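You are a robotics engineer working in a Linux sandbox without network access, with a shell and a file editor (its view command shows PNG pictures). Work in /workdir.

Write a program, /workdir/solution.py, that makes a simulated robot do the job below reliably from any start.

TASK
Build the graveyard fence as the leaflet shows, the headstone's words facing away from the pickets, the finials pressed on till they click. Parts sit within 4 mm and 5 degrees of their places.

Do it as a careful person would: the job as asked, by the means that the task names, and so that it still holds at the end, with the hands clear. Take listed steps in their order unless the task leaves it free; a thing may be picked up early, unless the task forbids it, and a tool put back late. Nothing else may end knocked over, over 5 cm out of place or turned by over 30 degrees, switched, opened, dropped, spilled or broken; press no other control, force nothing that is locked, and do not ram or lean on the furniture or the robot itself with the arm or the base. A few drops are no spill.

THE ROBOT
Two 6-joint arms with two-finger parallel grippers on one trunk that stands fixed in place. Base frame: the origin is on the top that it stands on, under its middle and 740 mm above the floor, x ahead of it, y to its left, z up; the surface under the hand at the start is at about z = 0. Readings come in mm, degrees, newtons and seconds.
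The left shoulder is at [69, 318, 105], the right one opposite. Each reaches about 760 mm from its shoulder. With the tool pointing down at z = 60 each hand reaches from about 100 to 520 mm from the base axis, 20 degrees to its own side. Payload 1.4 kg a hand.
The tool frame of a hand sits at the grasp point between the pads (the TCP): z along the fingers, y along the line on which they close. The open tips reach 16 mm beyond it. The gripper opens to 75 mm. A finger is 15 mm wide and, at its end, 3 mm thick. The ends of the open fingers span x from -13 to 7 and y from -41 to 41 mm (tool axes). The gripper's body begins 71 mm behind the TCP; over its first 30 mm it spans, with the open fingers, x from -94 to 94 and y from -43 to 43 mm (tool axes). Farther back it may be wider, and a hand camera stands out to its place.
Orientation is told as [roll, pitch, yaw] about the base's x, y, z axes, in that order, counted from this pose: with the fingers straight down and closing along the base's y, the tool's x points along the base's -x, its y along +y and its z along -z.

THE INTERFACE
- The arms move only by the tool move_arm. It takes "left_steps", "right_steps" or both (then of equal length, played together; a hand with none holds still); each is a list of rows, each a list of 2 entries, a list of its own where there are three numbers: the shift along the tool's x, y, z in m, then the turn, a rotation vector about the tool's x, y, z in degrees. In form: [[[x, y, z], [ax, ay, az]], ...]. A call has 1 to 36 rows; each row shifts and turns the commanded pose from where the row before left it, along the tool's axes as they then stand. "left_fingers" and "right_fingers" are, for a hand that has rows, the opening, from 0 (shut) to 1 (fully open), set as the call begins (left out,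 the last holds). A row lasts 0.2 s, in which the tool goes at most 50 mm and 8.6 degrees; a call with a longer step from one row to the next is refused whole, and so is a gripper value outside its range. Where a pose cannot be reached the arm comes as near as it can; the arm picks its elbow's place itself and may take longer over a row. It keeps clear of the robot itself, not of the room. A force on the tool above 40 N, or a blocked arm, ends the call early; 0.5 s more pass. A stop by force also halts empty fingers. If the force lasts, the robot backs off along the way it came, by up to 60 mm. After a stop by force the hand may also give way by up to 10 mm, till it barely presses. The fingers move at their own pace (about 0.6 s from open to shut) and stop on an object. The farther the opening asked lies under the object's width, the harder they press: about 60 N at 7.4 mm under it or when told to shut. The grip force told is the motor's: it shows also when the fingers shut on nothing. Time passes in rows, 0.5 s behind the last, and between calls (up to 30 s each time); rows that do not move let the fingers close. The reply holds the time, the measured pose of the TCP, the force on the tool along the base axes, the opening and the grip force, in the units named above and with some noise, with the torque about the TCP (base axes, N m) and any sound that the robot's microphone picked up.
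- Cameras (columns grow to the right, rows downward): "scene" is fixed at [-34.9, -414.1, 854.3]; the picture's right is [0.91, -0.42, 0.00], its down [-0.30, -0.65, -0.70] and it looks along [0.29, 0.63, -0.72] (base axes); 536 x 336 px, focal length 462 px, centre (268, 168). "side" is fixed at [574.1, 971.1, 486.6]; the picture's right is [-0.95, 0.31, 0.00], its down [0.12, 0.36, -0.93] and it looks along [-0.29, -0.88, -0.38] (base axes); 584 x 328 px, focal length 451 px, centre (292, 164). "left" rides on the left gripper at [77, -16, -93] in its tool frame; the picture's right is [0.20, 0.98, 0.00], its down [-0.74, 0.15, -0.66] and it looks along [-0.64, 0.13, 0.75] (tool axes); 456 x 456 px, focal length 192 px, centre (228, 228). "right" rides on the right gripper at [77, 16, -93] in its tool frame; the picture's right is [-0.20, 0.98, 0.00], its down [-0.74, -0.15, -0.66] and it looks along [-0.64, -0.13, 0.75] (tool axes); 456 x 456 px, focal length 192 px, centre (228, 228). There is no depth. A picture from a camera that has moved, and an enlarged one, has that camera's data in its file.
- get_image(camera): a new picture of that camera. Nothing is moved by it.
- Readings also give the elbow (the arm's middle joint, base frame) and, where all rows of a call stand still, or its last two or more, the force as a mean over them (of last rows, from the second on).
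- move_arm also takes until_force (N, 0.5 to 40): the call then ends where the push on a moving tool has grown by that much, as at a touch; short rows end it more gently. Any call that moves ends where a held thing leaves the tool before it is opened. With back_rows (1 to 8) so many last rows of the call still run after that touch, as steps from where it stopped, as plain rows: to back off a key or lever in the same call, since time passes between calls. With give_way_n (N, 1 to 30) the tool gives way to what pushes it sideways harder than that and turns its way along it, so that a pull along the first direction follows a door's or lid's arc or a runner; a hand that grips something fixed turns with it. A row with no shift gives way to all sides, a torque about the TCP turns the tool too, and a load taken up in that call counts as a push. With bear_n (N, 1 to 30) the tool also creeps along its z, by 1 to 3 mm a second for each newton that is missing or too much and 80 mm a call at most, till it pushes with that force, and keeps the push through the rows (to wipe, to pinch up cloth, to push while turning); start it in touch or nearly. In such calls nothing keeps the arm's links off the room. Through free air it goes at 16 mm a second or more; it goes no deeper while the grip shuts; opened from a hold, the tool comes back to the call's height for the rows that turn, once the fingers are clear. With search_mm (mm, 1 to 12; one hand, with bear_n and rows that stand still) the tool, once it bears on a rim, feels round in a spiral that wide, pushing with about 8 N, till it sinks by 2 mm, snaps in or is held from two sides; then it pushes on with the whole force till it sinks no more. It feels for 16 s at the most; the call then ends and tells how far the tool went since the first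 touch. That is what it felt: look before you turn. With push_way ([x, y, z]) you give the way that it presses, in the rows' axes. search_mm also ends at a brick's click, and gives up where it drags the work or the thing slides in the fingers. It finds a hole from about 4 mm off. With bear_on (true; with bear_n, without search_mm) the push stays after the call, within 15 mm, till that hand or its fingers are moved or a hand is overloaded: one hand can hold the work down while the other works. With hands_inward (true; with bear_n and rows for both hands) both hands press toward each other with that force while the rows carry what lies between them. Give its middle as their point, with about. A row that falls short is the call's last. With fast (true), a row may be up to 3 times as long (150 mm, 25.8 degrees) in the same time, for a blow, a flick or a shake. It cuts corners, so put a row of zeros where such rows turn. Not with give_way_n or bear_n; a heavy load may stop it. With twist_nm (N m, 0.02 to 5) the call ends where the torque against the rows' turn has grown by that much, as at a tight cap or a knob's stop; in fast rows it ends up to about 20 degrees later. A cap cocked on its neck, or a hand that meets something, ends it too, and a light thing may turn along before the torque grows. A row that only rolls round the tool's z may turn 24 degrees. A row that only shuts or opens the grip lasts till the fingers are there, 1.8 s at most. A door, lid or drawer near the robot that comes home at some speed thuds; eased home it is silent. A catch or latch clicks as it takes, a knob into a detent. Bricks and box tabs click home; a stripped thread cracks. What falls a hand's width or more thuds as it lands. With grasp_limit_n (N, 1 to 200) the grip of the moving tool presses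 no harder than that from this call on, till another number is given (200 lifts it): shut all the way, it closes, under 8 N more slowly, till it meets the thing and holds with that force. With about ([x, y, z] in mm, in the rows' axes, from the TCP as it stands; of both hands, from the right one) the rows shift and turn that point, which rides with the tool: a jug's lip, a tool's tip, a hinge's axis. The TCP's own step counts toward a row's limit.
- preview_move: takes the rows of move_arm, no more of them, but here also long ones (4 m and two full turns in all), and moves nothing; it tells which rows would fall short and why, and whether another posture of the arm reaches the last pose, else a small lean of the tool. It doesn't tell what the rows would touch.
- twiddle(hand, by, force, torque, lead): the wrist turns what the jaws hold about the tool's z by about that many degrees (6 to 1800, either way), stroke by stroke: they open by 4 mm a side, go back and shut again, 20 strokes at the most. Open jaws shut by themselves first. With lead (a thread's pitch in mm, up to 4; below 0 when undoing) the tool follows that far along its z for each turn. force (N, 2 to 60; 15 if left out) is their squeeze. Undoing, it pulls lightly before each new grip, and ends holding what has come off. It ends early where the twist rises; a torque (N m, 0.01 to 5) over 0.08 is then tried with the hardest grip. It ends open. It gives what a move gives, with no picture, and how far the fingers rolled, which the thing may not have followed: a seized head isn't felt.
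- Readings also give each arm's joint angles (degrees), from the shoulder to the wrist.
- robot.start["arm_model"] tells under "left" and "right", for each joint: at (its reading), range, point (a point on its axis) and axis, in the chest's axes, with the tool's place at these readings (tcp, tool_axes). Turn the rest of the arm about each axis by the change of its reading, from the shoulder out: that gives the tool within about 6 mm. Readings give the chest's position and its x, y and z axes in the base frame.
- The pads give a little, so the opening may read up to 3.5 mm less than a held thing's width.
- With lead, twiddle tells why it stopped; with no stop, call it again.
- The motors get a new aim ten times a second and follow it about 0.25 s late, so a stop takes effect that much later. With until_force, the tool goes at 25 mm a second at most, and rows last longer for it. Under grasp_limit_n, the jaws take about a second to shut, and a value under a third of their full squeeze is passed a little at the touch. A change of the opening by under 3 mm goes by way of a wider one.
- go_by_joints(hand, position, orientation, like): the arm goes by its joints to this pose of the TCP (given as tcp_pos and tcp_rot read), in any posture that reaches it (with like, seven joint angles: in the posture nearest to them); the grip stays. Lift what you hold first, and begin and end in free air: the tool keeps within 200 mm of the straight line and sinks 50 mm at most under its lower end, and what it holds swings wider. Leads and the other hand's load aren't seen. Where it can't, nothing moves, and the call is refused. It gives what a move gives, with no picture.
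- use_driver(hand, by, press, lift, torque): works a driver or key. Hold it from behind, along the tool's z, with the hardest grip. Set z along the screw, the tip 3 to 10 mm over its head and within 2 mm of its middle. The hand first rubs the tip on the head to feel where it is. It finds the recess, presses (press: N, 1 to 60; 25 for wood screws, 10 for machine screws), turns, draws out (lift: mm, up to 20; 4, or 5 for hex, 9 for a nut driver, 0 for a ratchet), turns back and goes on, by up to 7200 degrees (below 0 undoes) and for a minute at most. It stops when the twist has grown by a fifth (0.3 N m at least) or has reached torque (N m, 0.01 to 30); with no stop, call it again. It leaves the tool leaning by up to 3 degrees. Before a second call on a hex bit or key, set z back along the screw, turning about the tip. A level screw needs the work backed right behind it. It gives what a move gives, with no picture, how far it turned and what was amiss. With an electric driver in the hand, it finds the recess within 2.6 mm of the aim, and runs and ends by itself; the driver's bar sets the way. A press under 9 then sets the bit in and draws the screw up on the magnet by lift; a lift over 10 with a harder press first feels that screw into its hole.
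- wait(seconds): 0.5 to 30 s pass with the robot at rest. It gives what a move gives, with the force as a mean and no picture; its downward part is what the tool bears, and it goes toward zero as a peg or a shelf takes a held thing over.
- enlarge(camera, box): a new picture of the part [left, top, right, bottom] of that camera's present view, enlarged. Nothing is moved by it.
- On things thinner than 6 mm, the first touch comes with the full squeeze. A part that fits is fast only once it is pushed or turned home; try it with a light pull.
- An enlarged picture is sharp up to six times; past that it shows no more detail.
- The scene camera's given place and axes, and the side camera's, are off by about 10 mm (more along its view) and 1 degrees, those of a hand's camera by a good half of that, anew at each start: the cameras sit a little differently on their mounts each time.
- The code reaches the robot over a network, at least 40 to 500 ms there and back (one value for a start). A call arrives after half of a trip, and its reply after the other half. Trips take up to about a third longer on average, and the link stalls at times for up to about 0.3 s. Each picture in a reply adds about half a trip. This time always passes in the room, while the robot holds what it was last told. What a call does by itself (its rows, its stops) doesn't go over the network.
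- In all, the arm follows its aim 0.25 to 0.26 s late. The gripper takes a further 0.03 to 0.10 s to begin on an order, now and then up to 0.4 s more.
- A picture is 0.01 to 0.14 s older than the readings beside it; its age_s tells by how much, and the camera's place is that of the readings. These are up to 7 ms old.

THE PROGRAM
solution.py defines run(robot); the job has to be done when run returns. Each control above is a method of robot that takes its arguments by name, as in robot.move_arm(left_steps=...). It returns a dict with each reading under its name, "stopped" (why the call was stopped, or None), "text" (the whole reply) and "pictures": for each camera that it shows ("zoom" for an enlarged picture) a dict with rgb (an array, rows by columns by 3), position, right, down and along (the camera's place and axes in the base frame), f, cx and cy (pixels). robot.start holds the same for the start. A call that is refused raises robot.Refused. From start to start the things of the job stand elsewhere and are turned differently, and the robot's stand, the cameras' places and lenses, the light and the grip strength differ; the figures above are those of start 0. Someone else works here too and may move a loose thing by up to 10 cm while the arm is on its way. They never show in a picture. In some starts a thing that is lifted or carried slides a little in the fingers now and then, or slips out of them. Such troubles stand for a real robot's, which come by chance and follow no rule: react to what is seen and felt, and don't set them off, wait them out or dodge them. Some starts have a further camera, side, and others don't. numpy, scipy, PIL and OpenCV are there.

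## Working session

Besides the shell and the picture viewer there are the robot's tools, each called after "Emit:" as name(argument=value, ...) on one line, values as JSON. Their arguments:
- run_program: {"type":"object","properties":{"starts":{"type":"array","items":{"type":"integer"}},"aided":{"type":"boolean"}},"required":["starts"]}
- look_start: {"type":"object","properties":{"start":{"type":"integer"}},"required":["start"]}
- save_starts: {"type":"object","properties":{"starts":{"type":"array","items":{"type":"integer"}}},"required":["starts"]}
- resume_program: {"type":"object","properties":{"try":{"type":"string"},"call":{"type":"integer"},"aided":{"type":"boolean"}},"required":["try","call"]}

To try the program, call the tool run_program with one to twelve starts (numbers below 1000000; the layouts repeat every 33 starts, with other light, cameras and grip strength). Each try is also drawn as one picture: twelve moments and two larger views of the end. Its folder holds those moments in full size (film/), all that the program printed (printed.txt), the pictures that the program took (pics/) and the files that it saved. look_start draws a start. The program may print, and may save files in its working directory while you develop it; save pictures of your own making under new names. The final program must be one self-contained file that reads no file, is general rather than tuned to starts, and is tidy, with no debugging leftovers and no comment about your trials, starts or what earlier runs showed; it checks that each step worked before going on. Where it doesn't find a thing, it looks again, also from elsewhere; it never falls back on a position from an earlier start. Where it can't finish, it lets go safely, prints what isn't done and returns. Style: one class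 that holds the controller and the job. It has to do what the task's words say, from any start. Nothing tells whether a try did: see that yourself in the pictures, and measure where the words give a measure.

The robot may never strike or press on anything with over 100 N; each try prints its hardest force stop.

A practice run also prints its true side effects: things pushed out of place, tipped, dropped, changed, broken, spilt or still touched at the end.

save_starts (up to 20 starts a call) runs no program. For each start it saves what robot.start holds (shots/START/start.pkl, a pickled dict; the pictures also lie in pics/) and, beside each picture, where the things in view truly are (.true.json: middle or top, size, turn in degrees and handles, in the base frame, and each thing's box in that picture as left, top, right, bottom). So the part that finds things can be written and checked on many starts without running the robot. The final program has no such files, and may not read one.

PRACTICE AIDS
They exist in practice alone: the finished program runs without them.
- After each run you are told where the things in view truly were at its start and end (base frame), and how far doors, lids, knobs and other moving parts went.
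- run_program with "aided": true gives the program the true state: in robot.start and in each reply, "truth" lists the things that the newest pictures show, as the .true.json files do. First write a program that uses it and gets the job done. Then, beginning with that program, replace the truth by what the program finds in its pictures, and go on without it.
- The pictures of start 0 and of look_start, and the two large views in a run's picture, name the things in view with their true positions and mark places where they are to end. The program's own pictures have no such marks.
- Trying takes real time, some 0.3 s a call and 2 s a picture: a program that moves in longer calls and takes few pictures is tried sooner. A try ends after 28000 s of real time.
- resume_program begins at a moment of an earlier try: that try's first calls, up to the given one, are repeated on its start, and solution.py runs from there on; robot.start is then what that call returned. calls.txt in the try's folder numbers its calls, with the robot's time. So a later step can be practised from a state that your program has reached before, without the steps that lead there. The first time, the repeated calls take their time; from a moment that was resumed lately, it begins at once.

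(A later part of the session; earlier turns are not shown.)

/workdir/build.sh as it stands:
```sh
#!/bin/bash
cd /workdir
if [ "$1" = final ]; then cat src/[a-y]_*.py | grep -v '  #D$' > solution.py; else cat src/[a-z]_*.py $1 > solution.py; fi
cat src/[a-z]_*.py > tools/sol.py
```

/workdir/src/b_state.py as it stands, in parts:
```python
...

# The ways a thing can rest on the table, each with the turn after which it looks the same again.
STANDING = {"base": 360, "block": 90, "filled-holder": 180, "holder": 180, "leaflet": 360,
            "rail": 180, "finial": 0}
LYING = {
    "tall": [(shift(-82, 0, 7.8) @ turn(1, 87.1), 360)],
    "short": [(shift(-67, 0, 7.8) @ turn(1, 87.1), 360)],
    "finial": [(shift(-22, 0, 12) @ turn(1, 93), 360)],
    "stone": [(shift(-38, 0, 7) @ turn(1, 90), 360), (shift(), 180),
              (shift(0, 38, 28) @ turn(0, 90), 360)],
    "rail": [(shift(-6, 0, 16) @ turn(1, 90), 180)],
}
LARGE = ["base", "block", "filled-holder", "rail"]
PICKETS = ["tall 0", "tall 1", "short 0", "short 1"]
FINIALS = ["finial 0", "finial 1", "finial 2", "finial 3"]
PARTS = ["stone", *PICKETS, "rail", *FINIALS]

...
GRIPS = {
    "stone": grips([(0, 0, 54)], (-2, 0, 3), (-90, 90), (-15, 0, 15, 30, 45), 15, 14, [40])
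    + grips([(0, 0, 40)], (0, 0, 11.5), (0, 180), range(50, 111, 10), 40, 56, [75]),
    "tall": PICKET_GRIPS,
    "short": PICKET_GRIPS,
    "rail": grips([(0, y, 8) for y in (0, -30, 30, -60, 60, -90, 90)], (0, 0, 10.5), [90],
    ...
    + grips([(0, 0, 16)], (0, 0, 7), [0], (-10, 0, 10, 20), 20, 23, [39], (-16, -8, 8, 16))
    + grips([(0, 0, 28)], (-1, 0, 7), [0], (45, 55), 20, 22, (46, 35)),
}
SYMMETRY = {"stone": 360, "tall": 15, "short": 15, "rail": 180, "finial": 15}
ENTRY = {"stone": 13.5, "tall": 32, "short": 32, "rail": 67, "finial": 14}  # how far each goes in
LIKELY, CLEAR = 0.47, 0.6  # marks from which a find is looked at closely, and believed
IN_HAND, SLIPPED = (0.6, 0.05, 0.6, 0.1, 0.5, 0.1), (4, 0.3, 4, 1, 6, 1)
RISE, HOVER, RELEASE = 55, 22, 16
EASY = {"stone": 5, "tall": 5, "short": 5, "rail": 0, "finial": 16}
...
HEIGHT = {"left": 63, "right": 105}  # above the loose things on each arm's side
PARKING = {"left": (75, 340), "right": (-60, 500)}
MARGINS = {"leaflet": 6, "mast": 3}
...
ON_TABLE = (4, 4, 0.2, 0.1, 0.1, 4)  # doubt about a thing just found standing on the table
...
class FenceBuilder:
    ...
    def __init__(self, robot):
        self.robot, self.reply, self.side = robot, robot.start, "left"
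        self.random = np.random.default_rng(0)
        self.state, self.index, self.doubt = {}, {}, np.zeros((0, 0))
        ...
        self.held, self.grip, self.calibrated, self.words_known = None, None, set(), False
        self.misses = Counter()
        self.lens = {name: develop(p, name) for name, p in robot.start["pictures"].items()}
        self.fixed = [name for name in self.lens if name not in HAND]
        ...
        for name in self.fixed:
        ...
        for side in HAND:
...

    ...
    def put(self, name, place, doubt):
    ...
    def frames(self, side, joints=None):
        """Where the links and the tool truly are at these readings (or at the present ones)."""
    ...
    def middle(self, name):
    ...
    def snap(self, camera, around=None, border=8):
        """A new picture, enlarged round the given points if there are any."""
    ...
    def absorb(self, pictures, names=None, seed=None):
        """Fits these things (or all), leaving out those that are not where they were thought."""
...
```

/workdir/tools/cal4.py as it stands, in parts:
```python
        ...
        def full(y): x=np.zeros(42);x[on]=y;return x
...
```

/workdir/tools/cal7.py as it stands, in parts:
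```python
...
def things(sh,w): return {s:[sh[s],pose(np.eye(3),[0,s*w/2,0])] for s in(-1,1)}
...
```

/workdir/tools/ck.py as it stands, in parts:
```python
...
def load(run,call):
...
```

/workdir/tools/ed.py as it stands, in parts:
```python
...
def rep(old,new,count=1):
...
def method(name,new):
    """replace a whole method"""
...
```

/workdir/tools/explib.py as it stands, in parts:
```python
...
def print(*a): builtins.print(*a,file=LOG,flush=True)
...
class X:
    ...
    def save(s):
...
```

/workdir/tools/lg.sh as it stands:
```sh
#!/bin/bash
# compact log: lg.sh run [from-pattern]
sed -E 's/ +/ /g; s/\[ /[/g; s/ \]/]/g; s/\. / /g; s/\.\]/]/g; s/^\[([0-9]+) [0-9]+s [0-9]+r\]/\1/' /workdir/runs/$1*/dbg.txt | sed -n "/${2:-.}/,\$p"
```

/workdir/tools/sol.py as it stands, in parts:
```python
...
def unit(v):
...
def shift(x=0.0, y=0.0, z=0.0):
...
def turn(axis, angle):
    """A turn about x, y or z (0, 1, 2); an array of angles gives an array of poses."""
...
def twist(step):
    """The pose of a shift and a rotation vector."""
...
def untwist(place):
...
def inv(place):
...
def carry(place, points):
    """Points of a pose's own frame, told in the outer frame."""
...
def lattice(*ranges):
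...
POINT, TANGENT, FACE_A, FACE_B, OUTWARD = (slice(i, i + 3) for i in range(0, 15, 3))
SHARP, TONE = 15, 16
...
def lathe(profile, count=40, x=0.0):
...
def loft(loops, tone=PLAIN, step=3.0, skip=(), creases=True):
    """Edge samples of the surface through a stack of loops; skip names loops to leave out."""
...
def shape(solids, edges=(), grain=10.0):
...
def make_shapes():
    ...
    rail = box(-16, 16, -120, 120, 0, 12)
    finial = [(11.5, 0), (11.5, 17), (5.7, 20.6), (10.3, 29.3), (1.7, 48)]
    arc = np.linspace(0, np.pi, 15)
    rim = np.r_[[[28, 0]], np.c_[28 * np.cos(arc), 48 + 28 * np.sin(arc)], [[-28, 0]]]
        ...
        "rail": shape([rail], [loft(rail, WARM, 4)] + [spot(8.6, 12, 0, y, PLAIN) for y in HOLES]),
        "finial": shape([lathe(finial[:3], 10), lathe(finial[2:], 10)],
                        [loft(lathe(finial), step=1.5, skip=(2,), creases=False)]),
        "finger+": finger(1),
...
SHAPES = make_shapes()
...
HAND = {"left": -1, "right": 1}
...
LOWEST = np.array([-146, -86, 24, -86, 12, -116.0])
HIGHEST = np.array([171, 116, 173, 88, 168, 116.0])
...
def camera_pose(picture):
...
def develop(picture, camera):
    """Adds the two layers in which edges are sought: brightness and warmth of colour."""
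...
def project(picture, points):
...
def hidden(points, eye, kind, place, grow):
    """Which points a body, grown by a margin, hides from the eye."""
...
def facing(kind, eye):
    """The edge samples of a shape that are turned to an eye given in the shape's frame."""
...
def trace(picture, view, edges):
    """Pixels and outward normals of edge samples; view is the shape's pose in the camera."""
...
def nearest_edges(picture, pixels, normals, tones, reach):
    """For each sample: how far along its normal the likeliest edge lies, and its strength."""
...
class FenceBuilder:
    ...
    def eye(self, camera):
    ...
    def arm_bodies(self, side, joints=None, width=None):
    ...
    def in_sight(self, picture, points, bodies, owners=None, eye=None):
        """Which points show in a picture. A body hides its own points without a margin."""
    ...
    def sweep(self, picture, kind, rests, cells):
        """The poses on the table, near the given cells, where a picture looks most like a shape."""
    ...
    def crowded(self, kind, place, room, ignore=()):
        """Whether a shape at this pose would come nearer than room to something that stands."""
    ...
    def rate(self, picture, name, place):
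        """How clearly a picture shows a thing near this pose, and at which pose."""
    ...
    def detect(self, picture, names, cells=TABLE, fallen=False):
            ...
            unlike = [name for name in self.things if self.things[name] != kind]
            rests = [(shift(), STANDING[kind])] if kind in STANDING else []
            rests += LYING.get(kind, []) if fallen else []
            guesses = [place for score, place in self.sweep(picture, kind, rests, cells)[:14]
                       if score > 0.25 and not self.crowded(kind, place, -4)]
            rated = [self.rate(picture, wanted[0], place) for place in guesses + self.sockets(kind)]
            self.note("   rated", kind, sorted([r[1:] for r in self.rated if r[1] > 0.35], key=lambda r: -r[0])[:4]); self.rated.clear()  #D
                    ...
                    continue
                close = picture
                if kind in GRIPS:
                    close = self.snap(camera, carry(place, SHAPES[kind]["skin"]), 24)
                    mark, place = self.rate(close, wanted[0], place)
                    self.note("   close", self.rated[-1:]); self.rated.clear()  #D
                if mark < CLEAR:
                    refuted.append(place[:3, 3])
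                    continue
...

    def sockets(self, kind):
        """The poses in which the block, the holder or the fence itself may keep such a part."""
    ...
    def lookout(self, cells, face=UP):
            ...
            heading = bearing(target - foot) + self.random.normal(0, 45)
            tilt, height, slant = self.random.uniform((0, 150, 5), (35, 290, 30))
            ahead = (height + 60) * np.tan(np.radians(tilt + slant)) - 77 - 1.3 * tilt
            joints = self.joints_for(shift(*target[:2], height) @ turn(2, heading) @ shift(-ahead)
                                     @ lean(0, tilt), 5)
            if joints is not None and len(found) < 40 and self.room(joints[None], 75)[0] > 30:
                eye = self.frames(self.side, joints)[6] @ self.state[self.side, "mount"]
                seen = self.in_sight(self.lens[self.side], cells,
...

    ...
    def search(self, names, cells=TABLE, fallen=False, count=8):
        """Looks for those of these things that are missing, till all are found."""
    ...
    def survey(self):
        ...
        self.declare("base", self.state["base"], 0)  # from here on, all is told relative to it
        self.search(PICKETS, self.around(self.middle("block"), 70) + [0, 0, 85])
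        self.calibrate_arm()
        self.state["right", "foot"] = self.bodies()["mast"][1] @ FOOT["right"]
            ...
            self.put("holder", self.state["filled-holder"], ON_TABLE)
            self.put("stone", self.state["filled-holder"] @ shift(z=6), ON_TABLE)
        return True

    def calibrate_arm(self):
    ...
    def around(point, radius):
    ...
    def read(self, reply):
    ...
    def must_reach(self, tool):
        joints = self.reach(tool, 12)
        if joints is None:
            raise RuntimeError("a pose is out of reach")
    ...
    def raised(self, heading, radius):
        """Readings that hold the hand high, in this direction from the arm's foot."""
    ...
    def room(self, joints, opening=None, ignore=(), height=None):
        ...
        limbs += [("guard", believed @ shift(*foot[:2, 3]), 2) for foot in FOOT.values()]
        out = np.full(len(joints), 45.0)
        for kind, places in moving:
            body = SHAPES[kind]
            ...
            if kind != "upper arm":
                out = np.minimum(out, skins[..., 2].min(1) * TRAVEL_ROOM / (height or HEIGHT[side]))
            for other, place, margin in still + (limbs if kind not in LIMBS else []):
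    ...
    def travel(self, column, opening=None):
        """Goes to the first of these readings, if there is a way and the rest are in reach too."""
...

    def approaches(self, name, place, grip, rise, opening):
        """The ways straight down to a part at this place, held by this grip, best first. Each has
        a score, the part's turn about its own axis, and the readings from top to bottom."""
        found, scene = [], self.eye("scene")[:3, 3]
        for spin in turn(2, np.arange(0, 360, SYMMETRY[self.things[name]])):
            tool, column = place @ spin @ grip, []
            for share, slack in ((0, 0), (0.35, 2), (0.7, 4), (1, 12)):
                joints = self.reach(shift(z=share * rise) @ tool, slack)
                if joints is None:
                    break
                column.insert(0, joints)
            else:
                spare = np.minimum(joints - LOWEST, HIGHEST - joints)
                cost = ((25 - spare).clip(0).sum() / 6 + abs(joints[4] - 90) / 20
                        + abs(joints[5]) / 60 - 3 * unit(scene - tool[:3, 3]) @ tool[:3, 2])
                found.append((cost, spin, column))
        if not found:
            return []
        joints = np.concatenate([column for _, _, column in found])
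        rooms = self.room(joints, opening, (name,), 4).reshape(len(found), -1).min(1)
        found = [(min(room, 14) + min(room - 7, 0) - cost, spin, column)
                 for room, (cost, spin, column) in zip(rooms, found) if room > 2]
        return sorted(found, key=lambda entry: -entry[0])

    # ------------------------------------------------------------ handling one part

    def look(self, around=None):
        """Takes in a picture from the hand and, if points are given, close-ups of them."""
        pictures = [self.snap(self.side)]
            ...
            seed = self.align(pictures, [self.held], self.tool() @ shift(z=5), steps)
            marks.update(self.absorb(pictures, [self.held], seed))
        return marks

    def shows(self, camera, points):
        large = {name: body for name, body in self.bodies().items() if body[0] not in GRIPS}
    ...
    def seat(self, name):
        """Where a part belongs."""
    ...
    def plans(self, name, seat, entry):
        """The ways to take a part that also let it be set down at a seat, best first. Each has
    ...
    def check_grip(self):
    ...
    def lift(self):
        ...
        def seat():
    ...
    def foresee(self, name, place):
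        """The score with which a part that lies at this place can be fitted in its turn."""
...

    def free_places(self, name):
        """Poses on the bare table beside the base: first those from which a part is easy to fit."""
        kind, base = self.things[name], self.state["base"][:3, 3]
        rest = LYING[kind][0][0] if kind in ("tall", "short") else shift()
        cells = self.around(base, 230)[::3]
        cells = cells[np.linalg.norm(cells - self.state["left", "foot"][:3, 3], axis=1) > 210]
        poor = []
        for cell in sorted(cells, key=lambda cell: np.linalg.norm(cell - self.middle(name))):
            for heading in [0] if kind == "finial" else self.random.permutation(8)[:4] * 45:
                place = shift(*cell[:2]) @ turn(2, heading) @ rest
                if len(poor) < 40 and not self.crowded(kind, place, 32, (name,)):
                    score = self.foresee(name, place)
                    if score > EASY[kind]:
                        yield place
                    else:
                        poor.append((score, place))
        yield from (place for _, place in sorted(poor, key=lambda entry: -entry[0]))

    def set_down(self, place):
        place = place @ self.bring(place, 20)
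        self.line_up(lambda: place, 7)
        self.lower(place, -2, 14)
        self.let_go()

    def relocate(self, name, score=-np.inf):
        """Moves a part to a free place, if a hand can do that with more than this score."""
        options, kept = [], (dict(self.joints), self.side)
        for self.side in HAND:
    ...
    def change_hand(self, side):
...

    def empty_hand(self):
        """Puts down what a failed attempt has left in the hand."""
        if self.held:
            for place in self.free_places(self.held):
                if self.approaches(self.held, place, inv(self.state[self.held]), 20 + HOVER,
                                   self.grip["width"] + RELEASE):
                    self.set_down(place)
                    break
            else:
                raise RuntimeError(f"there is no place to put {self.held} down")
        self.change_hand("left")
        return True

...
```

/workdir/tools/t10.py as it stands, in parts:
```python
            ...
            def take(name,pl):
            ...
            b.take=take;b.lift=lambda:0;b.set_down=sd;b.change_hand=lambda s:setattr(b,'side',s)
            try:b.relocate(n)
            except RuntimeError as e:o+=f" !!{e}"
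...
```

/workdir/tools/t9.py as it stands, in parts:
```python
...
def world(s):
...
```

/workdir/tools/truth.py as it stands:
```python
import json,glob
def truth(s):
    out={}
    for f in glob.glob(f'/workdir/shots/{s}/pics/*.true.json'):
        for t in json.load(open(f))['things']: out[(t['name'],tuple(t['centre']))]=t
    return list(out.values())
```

View /workdir/v/a.png

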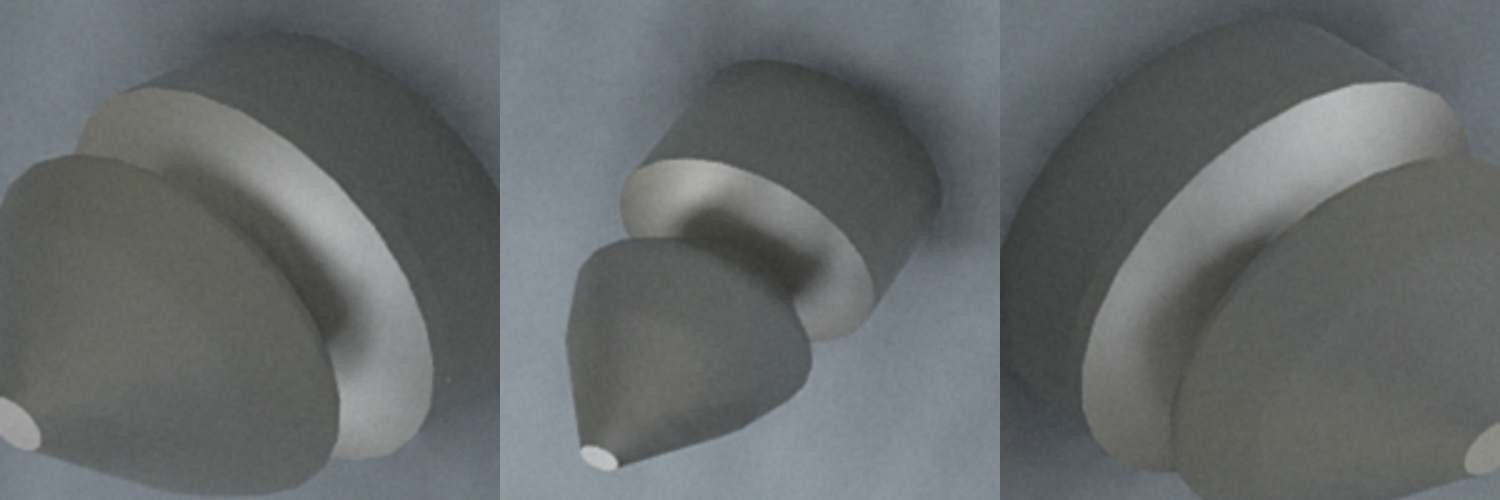

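```bash
cd /workdir; cat > /tmp/a.py <<'EOF'
from ck import *
from PIL import Image
import json
from scipy.optimize import least_squares
def pic(f):
    p=json.load(open(f[:-3]+'json'));p['rgb']=np.array(Image.open(f).convert('RGB'));return develop(p,'left')
def mk(v):
    fin=[(11.5,0),(11.5,v[0]),(5.7,20.6),(v[1],v[2]),(v[3],v[4]),(v[5],48)]
    e=loft(lathe(fin),step=1.5,skip=(2,),creases=False);e[np.abs(e[:,2]-v[0])<1e-6,SHARP]=1
    SHAPES['finial']=shape([lathe(fin[:3],10),lathe(fin[2:],10)],[e])
class R: start=pickle.load(open(f'../shots/14/start.pkl','rb'))
data=[]
for n,tip,base in ((74,(133,297),(240,205)),(75,(168,311),(255,192)),(81,(322,300),(205,200))):
    p=pic(f'../runs/015_start47/pics/{n:03d}_zoom.png');E=camera_pose(p)
    def res(x): return np.r_[(project(p,carry(inv(E),np.array([[0,0,48],[0,0,0]])+x))-[tip,base]).ravel(),x[2]*.3]
    x=least_squares(res,[150,150,0]).x;data.append([p,inv(E)@shift(*x)])
v=np.array([17,10.3,29,7.5,37,1.7])
def rowsof(V):
    r=facing('finial',inv(V)[:3,3]);return r[~hidden(r[:,POINT],inv(V)[:3,3],'finial',shift(),-.3)]
for reach in (24,16,12,8,6,4,3):
    mk(v);T=[]
    for p,V in data:
        r=rowsof(V);px,nn=trace(p,V,r);off,pw=nearest_edges(p,px,nn,r[:,TONE],reach);k=pw>0;T.append((r[k],(px+nn*off[:,None])[k],nn[k]))
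    Z=np.array([0,v[0],20.6,v[2],v[4],48]);Rr=np.array([11.5,11.5,5.7,v[1],v[3],v[5]])
    def res(x):
        w=v+x[:6];o=[x[:6]*(1 if reach<10 else 100)]
        for i,((p,V),(r,t,nn)) in enumerate(zip(data,T)):
            P=r[:,POINT];z=P[:,2];Q=np.c_[P[:,:2]*(np.interp(z,Z,[11.5,11.5,5.7,w[1],w[3],w[5]])/np.interp(z,Z,Rr))[:,None],np.interp(z,Z,[0,w[0],20.6,w[2],w[4],48])]
            o+=[((project(p,carry(V@twist(x[6+6*i:12+6*i]),Q))-t)*nn).sum(1),x[9+6*i:12+6*i]*3]
        return np.concatenate(o)
    x=least_squares(res,np.zeros(24),loss='cauchy',f_scale=reach/3).x;v=v+x[:6]
    for i,d in enumerate(data): d[1]=d[1]@twist(x[6+6*i:12+6*i])
    print(reach,v,np.median(abs(res(x))).round(2))
mk(v);W=[]
for p,V in data:
    im=p['rgb'].copy()
    for u in trace(p,V,rowsof(V))[0].round().astype(int): im[u[1]:u[1]+2,u[0]:u[0]+2]=(0,255,0)
    W.append(im)
Image.fromarray(np.hstack(W)).save('../v/a.png')
EOF
tools/py /tmp/a.py
```

```text
24 [17.  10.3 29.   7.5 37.   1.7] 5.53
16 [17.  10.3 29.   7.6 37.   1.7] 1.15
12 [17.  10.3 29.   7.6 37.   1.7] 0.5
8 [17.3 10.3 29.   8.  36.4  1.9] 0.47
6 [17.1 10.2 28.6  8.1 35.9  1.7] 0.25
4 [17.  10.2 28.3  8.1 35.7  1.6] 0.23
3 [17.  10.2 28.3  8.1 35.6  1.5] 0.18
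```

View /workdir/v/a.png

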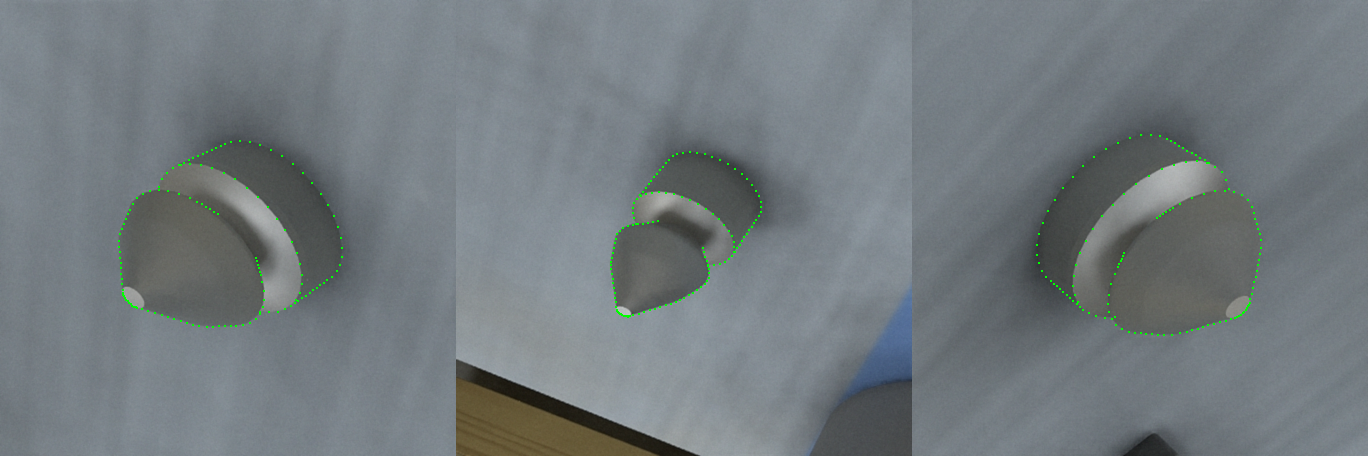

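```bash
cd /workdir; tools/lg.sh 015_start47 | awk '$1>=372 && $1<=520' | grep -vE "look|settle" | cut -c1-170 | head -60
```

```text
373 OFFSET short 0 [0.8 -0.1 0] False
373 ===== rail
373 OFFSET rail [90.4 -110.5 11.2] False
373 plans rail [(7, np.float64(8.0)), (6, np.float64(6.4)), (4, np.float64(11.2)), (3, np.float64(3.4))]
373 travel [-26.7 12.2 102.1 62 90.6 51.8] 2
384 grasp rail [335.4 364 -0 0.4 0 168] err [-0.1 -1 -0.3 0.3 -0.1 0.1] [-26.8 15.6 110.4 49.9 90.8 51.6]
391 inhand [0.6 0.1 -0.1 0.1 -0 0.3] 31.0
391 MISHAP there is no way to set rail down 31.0 [350.2 423.7 61.4]
393 MISHAP there is no way to set rail down 31.0 [348.5 423.8 93.2]
394 travel [-27.9 9.2 108.2 58.7 90.7 62.8] 2
397 line 23.6 [0.4 0.7 46 -0.3 0.2 -1] inhand [0.6 0 -0.3 0.1 0.1 0.2]
402 line 2.3 [-1.6 -1 7.4 -0.8 0.3 -0.4] inhand [0.4 0 -0.1 0.1 -0.2 0.3]
407 line 1.7 [-1 -1.1 6.1 -0.2 0 -0] inhand [0.2 0 0 0.2 -0.2 0.3]
409 lower -2 [0.3 -0.5 -0 -0.3 0.2 0.1] [-1.0, -0.4, -0.8] 31.0
415 OFFSET rail [94.5 -110.3 1] False
415 plans rail [(6, np.float64(6.4)), (6, np.float64(6.4)), (3, np.float64(3.4)), (3, np.float64(3.8))]
415 travel [-23.6 5.1 108.9 58.9 97.9 66.8] 2
428 grasp rail [340.7 360.5 0.1 -0.6 0 -179.8] err [0.8 0.5 0.6 -0.1 0.2 -0] [-23.8 9.4 117.4 46.6 98.1 66.7]
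435 inhand [-0.4 0.1 -1 0.3 -0.2 -0] 31.0
435 travel [-28.6 -19.8 97.8 84.6 96.7 60.8] 2
438 line 11.4 [-0.2 -1.4 85.7 -4.5 9.3 -0] inhand [-0.3 0.1 -1.2 0.5 -0.1 -0.1]
443 line 2.6 [-1.9 -2.5 70.6 -2.1 4 0.1] inhand [-0.4 0 -1.2 0.4 -0.2 -0.1]
448 line 0.7 [-0.6 -0.9 70.4 -2 3.7 0.2] inhand [-0.3 0 -1.2 0.4 -0.3 -0]
450 lower 56 [-0.8 -0.5 57 -0.2 0.3 0.1] [-1.4, 0.2, -1.2] 31.0
452 lower 26 [-0.6 0.6 26.9 0 -0.2 -0.1] [-0.7, -0.2, -0.1] 31.0
454 lower -4 [0.8 1.2 0.3 -0.1 0 -0.2] [-0.2, -1.1, 1.5] 31.0
460 OFFSET rail [1.1 0.2 0.2] False
460 ===== finial 0
460 OFFSET finial 0 [88 -133.4 0.2] False
460 plans finial 0 [(11, np.float64(5.0)), (11, np.float64(2.0)), (10, np.float64(2.0)), (10, np.float64(5.0))]
460 travel [-85.6 -31.4 138.4 61.1 46.1 -80] 2
467 grasp finial 0 [170.7 470.6 0 -0.1 -0 2.9] err [-1.5 -0.4 -0.7 0 -0.1 0.5] [-86 -28.8 149.6 46.8 46.1 -80.4]
472 inhand [1 0.1 1.4 -0.1 0.1 -0.2] 18.1
472 travel [-28.2 -42.8 120.6 53.2 94.3 2.5] 2
475 line 15.4 [-2.1 0.6 43.9 0.3 -2.5 -0.2] inhand [1.4 0.1 1.1 -0 -0.7 -0.1]
477 !! {'heard': 'snap'}
484 line 10.0 [7.3 0.4 30.1 -0 -1.7 -0.5] inhand [1.4 0.1 0.9 -0.1 0.3 -0.1]
494 line 10.0 [7.3 0.1 30.4 -0.3 -0.3 -0.4] inhand [1.3 0.1 0.1 0.2 3.2 -0]
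503 line 12.8 [10.6 0.3 30.5 -0.2 -2.6 -0.4] inhand [0.8 0.1 0.2 0.1 3.9 0.1]
514 lower 3 [14.2 1.1 27.8 0.1 -5.7 0.6] [-6.0, -3.4, 12.6] 18.1
516 line 10.8 [7.5 0 30.2 -0.1 7.6 0.4] inhand [-0.2 -0.2 -0.3 0 18.9 0.5]
```

```bash
cd /workdir; cat > /tmp/a.py <<'EOF'
from t9 import *
cells=lattice(np.arange(100,451,25),np.arange(-150,561,25),(15,120))
for s in range(0,33):
    b=world(s);b.things={};o=f"{s} "+' '.join(str(b.eye(c)[:3,3].round().astype(int)) for c in b.fixed)
    for b.side,C in (('right',[(-60,500),(-100,400),(-130,400)]),('left',[(40,340),(75,340),(75,480),(110,340),(138,340),(138,480)])):
        v=[]
        for c in C:
            B=b.arm_bodies(b.side,b.raised(*c));v.append(round(100*(1-b.in_sight(b.lens['scene'],cells,B).sum()/b.in_sight(b.lens['scene'],cells,{}).sum())))
        o+=f" {v}"
    print(o.replace('  ',' '))
EOF
tools/py /tmp/a.py
```

```text
0 [ -35 -414 854] [574 971 487] [0, 0, 0] [7, 5, 5, 5, 4, 2]
1 [-232 -588 1121] [-613 -777 418] [0, 0, 1] [9, 7, 6, 7, 6, 3]
2 [-259 -462 724] [169 926 346] [0, 2, 5] [10, 8, 8, 8, 7, 4]
3 [-438 -515 1055] [-442 -468 408] [0, 0, 0] [11, 11, 9, 10, 9, 4]
4 [-244 -553 1177] [-316 -557 536] [0, 0, 0] [9, 8, 7, 7, 6, 3]
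5 [-145 -413 773] [-1045 -2170  893] [0, 0, 0] [9, 7, 7, 7, 6, 4]
6 [-244 -408 792] [ -449 -1866  690] [0, 0, 0] [10, 9, 8, 8, 7, 4]
7 [-128 -565 694] [-178 769 390] [0, 20, 20] [7, 6, 6, 5, 5, 3]
8 [-216 -334 912] [ -718 -1194  727] [0, 0, 0] [11, 9, 7, 8, 7, 3]
9 [-193 -569 645] [ -544 -1253  783] [0, 22, 31] [9, 7, 7, 7, 6, 4]
10 [-193 -400 810] [ -72 -765 338] [0, 0, 0] [9, 8, 7, 7, 6, 3]
11 [ -32 -441 842] [-387 600 441] [0, 0, 0] [7, 4, 4, 4, 4, 2]
12 [ -89 -358 869] [-174 -684 330] [0, 0, 0] [8, 6, 5, 5, 5, 2]
13 [-216 -343 837] [-152 1178 534] [0, 0, 0] [10, 9, 7, 8, 7, 3]
14 [-404 997 1065] [ 126 1074 524] [0, 0, 0] [34, 56, 35, 48, 30, 9]
15 [-351 -438 723] [ 308 -1119  373] [0, 0, 1] [11, 10, 9, 10, 8, 6]
16 [-132 -447 775] [ -760 -1008  846] [0, 0, 0] [8, 7, 6, 6, 5, 3]
17 [-364 -461 1208] [-316 -653 512] [0, 0, 0] [12, 11, 8, 10, 9, 3]
18 [ 11 914 680] [ 369 -767 333] [0, 0, 0] [24, 69, 75, 10, 10, 2]
19 [-414 -510 1089] [-440 -485 364] [0, 0, 0] [11, 10, 8, 10, 9, 4]
20 [-462 1013 823] [-1606 2185  606] [0, 0, 0] [26, 40, 30, 58, 37, 27]
21 [-483 -565 966] [ -322 -1357  735] [0, 1, 3] [11, 10, 9, 10, 9, 6]
22 [-269 -290 852] [-274 1678 758] [0, 0, 0] [11, 11, 8, 10, 8, 4]
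23 [ 580 -458 835] [-576 1072 550] [0, 0, 0] [1, 1, 1, 1, 1, 1]
24 [-315 -449 660] [ 42 858 444] [0, 1, 3] [10, 9, 9, 9, 8, 6]
25 [-194 -542 630] [-364 600 385] [0, 18, 27] [9, 7, 7, 7, 6, 4]
26 [-125 -526 751] [-1180 -1365  926] [0, 8, 9] [7, 6, 6, 6, 5, 3]
27 [-161 -379 910] [ -697 -1771  815] [0, 0, 0] [9, 7, 7, 7, 6, 3]
28 [-110 -374 885] [-349 -605 393] [0, 0, 0] [8, 6, 6, 6, 5, 2]
29 [ -53 -510 736] [-1095 -1429  816] [0, 6, 5] [6, 5, 5, 4, 4, 3]
30 [  8 -607 1183] [-905 1220 830] [0, 0, 0] [6, 4, 4, 3, 3, 1]
31 [-312 -311 756] [ -837 -1020  666] [0, 0, 0] [11, 11, 9, 11, 9, 5]
32 [-321 -538 650] [-177 788 550] [0, 6, 11] [10, 9, 8, 9, 8, 6]
```

```bash
cd /workdir; python3 tools/mont.py v/a.png 3 0.8 shots/{5,6,20,22,26,30}/pics/000_side.png runs/015_start{39,47,56}/pics/000_side.png
```

```text
(no output)
```

View /workdir/v/a.png

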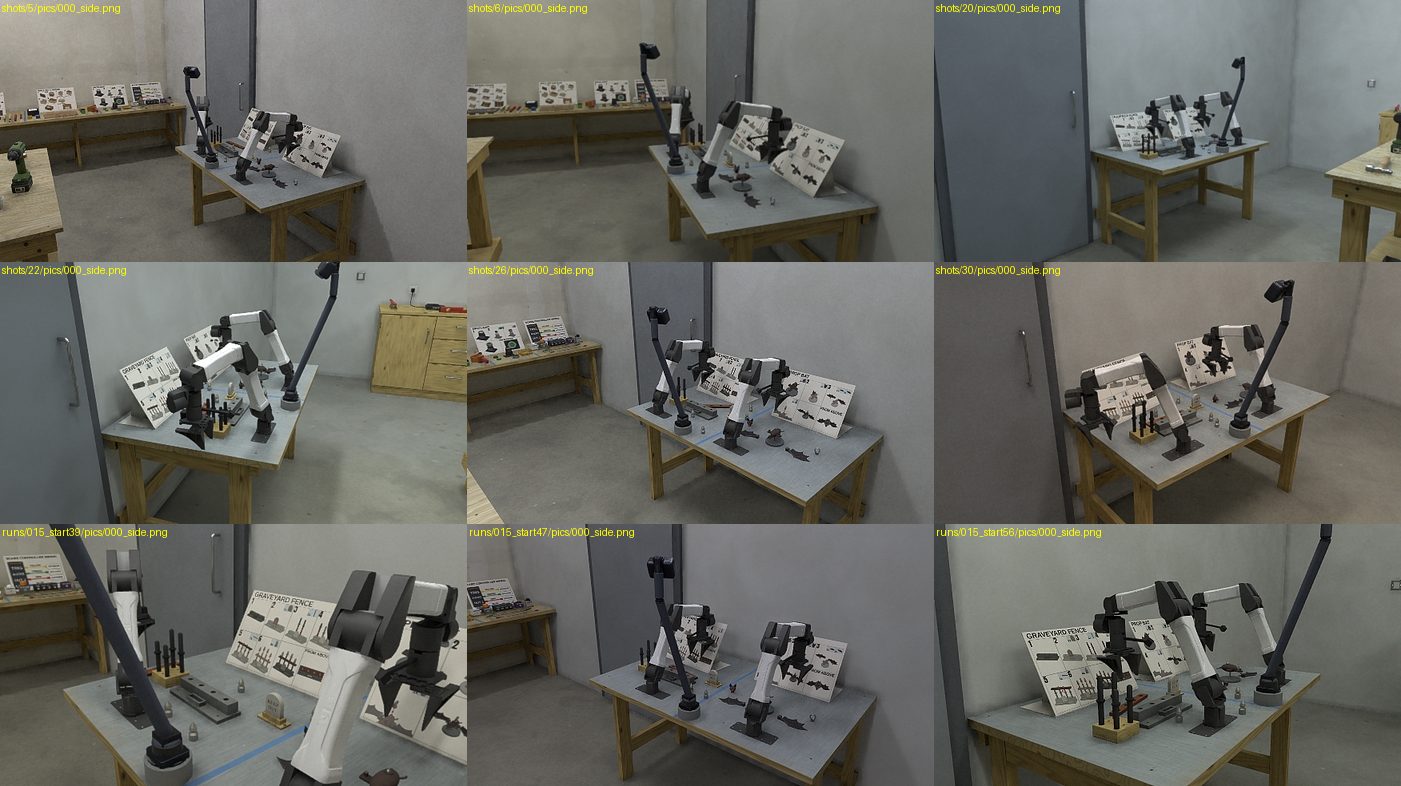

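```bash
cd /workdir; cat > /tmp/ed3.py <<'EOF'
from ed import *
rep('''    finial = [(11.5, 0), (11.5, 17), (5.7, 20.6), (10.3, 29.3), (1.7, 48)]
''','''    finial = [(11.5, 0), (11.5, 17), (5.7, 20.6), (10.2, 28.3), (8.1, 35.6), (1.5, 48)]
    finial_edges = loft(lathe(finial), step=1.5, skip=(2,), creases=False)
    finial_edges[:, SHARP] = np.isclose(finial_edges[:, 2], 17)  # the top of its collar
''')
rep('''shape([lathe(finial[:3], 10), lathe(finial[2:], 10)],
                        [loft(lathe(finial), step=1.5, skip=(2,), creases=False)]),''','''shape([lathe(finial[:3], 10), lathe(finial[2:], 10)], [finial_edges]),''')
rep('(45, 55), 20, 22, (46, 35))','(45, 55), -5, 20.4, (46, 35))')
rep('PARKING = {"left": (75, 340)','PARKING = {"left": (135, 470)')
rep('''                close = picture
                if kind in GRIPS:
                    close = self.snap(camera, carry(place, SHAPES[kind]["skin"]), 24)
                    mark, place = self.rate(close, wanted[0], place)
                    self.note("   close", self.rated[-1:]); self.rated.clear()  #D
                if mark < CLEAR:
''','''                close, bar = picture, CLEAR
                if kind in GRIPS:
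                    frame = np.r_[SHAPES[kind]["skin"], lattice(*[(-40, 40)] * 2, (0, 50))]
                    close = self.snap(camera, carry(place, frame))
                    mark, place = self.rate(close, wanted[0], place)
                if kind in LOOKALIKE:
                    bar = max(bar, self.rate(close, LOOKALIKE[kind], place)[0] + 0.08)
                if kind in GRIPS: self.note("   close", *self.rated); self.rated.clear()  #D
                if mark < bar:
''')
rep('LIKELY, CLEAR = 0.47, 0.6 ','LOOKALIKE = {"tall": "short", "short": "tall"}\nLIKELY, CLEAR = 0.47, 0.62 ')
rep('''            guesses = [place for score, place in self.sweep(picture, kind, rests, cells)[:14]
                       if score > 0.25 and not self.crowded(kind, place, -4)]
''','''            guesses = (place for score, place in self.sweep(picture, kind, rests, cells)
                       if score > 0.25 and place[0, 3] > -65 and not self.crowded(kind, place, -4))
            guesses = list(islice(guesses, 12)) + self.sockets(kind)
''')
rep('for place in guesses + self.sockets(kind)]','for place in guesses]')
rep('''        self.search(PICKETS, self.around(self.middle("block"), 70) + [0, 0, 85])
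''','''        if not self.search(PICKETS, self.around(self.middle("block"), 70) + [0, 0, 105]):
            self.things = {name: kind for name, kind in self.things.items() if name not in PICKETS}
            raise RuntimeError("the pickets can't be told apart")
        self.unknown = 110
''')
rep('''            self.put("stone", self.state["filled-holder"] @ shift(z=6), ON_TABLE)
''','''            self.put("stone", self.state["filled-holder"] @ shift(z=6), ON_TABLE)
        self.unknown = 0
''')
rep('''        self.misses = Counter()
''','''        self.misses, self.unknown = Counter(), 195  # below this height, things are yet to be found
''')
rep('''        out = np.full(len(joints), 45.0)
''','''        out, height = np.full(len(joints), 45.0), height or max(HEIGHT[side], self.unknown)
''')
rep('TRAVEL_ROOM / (height or HEIGHT[side]))','TRAVEL_ROOM / height)')
rep('''            tilt, height, slant = self.random.uniform((0, 150, 5), (35, 290, 30))
''','''            lowest = max(150, self.unknown + 30)
            tilt, height, slant = self.random.uniform((0, lowest, 5), (35, 290, 30))
''')
rep('''            if joints is not None and len(found) < 40 and self.room(joints[None], 75)[0] > 30:
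''','''            if joints is not None and len(found) < 40 and self.room(joints[None], 75, (), 63)[0] > 30:
''')
rep('''            ahead = (height + 60) *''','''            ahead = (height + 75 - target[2]) *''')
method('approaches','''
    def approaches(self, name, place, grip, rise, opening):
        """The ways straight down to a part at this place, held by this grip, best first. Each has
        a score, the part's turn about its own axis, and the readings from top to bottom. Less is
        asked once the part is in the hand."""
        found, scene = [], self.eye("scene")[:3, 3]
        slacks, least = ((2, 4, 8, 16), 0) if self.held else ((0, 2, 4, 12), 2)
        for spin in turn(2, np.arange(0, 360, SYMMETRY[self.things[name]])):
            tool, column = place @ spin @ grip, []
            for share, slack in zip((0, 0.35, 0.7, 1), slacks):
                joints = self.reach(shift(z=share * rise) @ tool, slack)
                if joints is None:
                    break
                column.insert(0, joints)
            else:
                spare = np.minimum(joints - LOWEST, HIGHEST - joints)
                leaning = np.linalg.norm(untwist(inv(tool) @ self.frames(self.side, joints)[6])[3:])
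                cost = ((25 - spare).clip(0).sum() / 6 + leaning / 3 + abs(joints[4] - 90) / 20
                        + abs(joints[5]) / 60 - 3 * unit(scene - tool[:3, 3]) @ tool[:3, 2])
                found.append((cost, spin, column))
        if not found:
            return []
        joints = np.concatenate([column for _, _, column in found])
        rooms = self.room(joints, opening, (name,), 4).reshape(len(found), -1).min(1)
        found = [(min(room, 14) + min(room - 7, 0) - cost, spin, column)
                 for room, (cost, spin, column) in zip(rooms, found) if room > least]
        return sorted(found, key=lambda entry: -entry[0])
''')
rep('joints = self.reach(tool, 12)\n        if joints is None:','joints = self.reach(tool, 20)\n        if joints is None:')
rep('''            marks.update(self.absorb(pictures, [self.held], seed))
''','''            marks.update(self.absorb(pictures, [self.held], seed))
            if marks[self.held][0] < 0.45 and marks[self.held][1] > 60:
                raise RuntimeError(f"{self.held} has shifted in the hand")
''')
method('bring','''
    def deliveries(self, seat, entry):
        return self.approaches(self.held, seat, inv(self.state[self.held]), entry + HOVER,
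                               self.grip["width"] + RELEASE)

    def bring(self, seat, entry):
        """Carries the held part to above a seat. Tells its turn about its own axis there."""
        for _, spin, column in self.deliveries(seat, entry)[:10]:
            if self.travel(column):
                self.check_grip()
                self.look()
                return spin
        raise RuntimeError(f"there is no way to set {self.held} down")
''')
method('free_places','''
    def free_places(self, name):
        """Poses in which a part can rest on the bare table beside the base, the nearest first."""
        kind, cells = self.things[name], self.around(self.state["base"][:3, 3], 230)[::3]
        cells = cells[np.linalg.norm(cells - self.state["left", "foot"][:3, 3], axis=1) > 210]
        for cell in sorted(cells, key=lambda cell: np.linalg.norm(cell - self.middle(name))):
            for rest, period in RESTS[kind][:1 if kind == "rail" else 2]:
                for heading in self.random.permutation(12)[:3] * 30 if period else [0]:
                    place = shift(*cell[:2]) @ turn(2, heading) @ rest
                    if not self.crowded(kind, place, 32, (name,)):
                        yield place

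    def best_place(self, name, drop=0):
        """A score and a free place to which the hand can move a part, to be fitted from there."""
        options, easy = [], 0
        if self.held or self.plans(name, self.state[name], 20):
            for place in islice(self.free_places(name), 70):
                above = shift(z=drop) @ place
                ways = self.deliveries(above, 20) if self.held else self.plans(name, above, 20)
                if ways:
                    lack = np.clip(EASY[self.things[name]] - self.foresee(name, place), 0, 50)
                    options.append((ways[0][0] - lack, above))
                    easy += lack == 0
                if easy == 2:
                    break
        return max(options, key=lambda option: option[0], default=(-np.inf, None))
''')
method('relocate','''
    def relocate(self, name, least=-np.inf):
        """Moves a part to a free place, if a hand can do that with more than the least score."""
        kept, choice = (dict(self.joints), self.side), None
        for self.side in HAND:
            self.joints[self.side] = self.raised(*PARKING[self.side])
        for self.side, cost in (("left", 0), ("right", 10)):
            cost += 6 * self.misses[name, self.side]
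            if least < 18 - cost:
                score, place = self.best_place(name)
                if score - cost > least:
                    least, choice = score - cost, (self.side, place)
        self.joints, self.side = kept
        if least == -np.inf:
            raise RuntimeError(f"no hand can get at {name}")
        if choice:
            side, place = choice
            self.note(" RELOCATE", name, side, round(least), untwist(place))  #D
            self.misses[name, side] += 1
            self.change_hand(side)
            self.take(name, self.plans(name, place, 20))
            self.lift()
            self.set_down(place)
            self.change_hand("left")
''')
method('empty_hand','''
    def empty_hand(self):
        """Puts down what a failed attempt has left in the hand."""
        for drop in (0, 20):
            place = self.best_place(self.held, drop)[1] if self.held else None
            if place is not None:
                self.set_down(place)
        if self.held:
            raise RuntimeError(f"there is no place to put {self.held} down")
        self.change_hand("left")
        return True
''')
import re
s=open('/workdir/src/b_state.py').read()
a=s.index('# The ways a thing can rest');e=s.index('LARGE =')
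s=s[:a]+'''# The ways a thing can rest on the table, each with the turn after which it looks the same again.
# The first is how it is laid out; pickets and headstone are laid out in their holders.
RESTS = {
    "base": [(shift(), 360)],
    "block": [(shift(), 90)],
    "filled-holder": [(shift(), 180)],
    "leaflet": [(shift(), 360)],
    "tall": [(shift(-82, 0, 7.8) @ turn(1, 87.1), 360)],
    "short": [(shift(-67, 0, 7.8) @ turn(1, 87.1), 360)],
    "finial": [(shift(), 0), (shift(-22, 0, 12) @ turn(1, 93), 360)],
    "stone": [(shift(), 180), (shift(-38, 0, 7) @ turn(1, 90), 360),
              (shift(0, 38, 28) @ turn(0, 90), 360)],
    "rail": [(shift(), 180), (shift(-6, 0, 16) @ turn(1, 90), 180)],
}
'''+s[e:]
open('/workdir/src/b_state.py','w').write(s)
rep('''            rests = [(shift(), STANDING[kind])] if kind in STANDING else []
            rests += LYING.get(kind, []) if fallen else []
''','''            rests = RESTS[kind] if fallen else [] if kind in LOOKALIKE else RESTS[kind][:1]
''')
EOF
tools/py /tmp/ed3.py; ./build.sh; tools/py t10.py 0 3 5 6 13 14 > /tmp/o1 & tools/py t10.py 16 17 18 20 23 24 31 > /tmp/o2; wait; cat /tmp/o1 /tmp/o2
```

```text
0 21 18 1([156 230.] l s13 room 15 cant -8 tilt 0 route 2 ->[120 80.]) 19 10 24s
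3 20 20 20 19 -6 3s
5 20 20 8([321 260.] l s22 room 13 cant 0 tilt 26 route 2 ->[340 220.]) 9([130 187.] l s19 room 16 cant 0 tilt 10 route 2 ->[ 80 100.]) 5 29s
6 -5([122 217.] l s10 room 11 cant -8 tilt 0 route 2 ->[160 20.]) 19 18 18 7 25s
13 -1([180 250.] r s3 room 6 cant 0 tilt 45 route 2 ->[120 100.]) 15 18 19 10 18s
14 18 9 15 18 0 8s
16 19 -8([174 287.] l s4 room 5 cant 8 tilt 0 route 2 ->[340 340.]) 17 16 6 25s
17 14 17 18 18 -5 6s
18 18 6([150 233.] l s14 room 16 cant -8 tilt 0 route 2 ->[160 120.]) 17 11 -0 22s
20 20 -3([161 265.] l s10 room 10 cant -8 tilt 0 route 2 ->[160 120.]) 18 16 1 28s
23 21 21 -3([ 27 166.] l s9 room 9 cant 8 tilt 0 route 2 ->[160 120.]) -inf([158 343.] l s9 room 10 cant -8 tilt 0 route 2 ->[220 120.]) -0 45s
24 -11([306 147.] l s19 room 13 cant 0 tilt 10 route 2 ->[340 120.]) 20 21 20 10 13s
31 20 19 -6([ 24 169.] l s6 room 7 cant 8 tilt 0 route 2 ->[100 80.]) 12 5 32s
```

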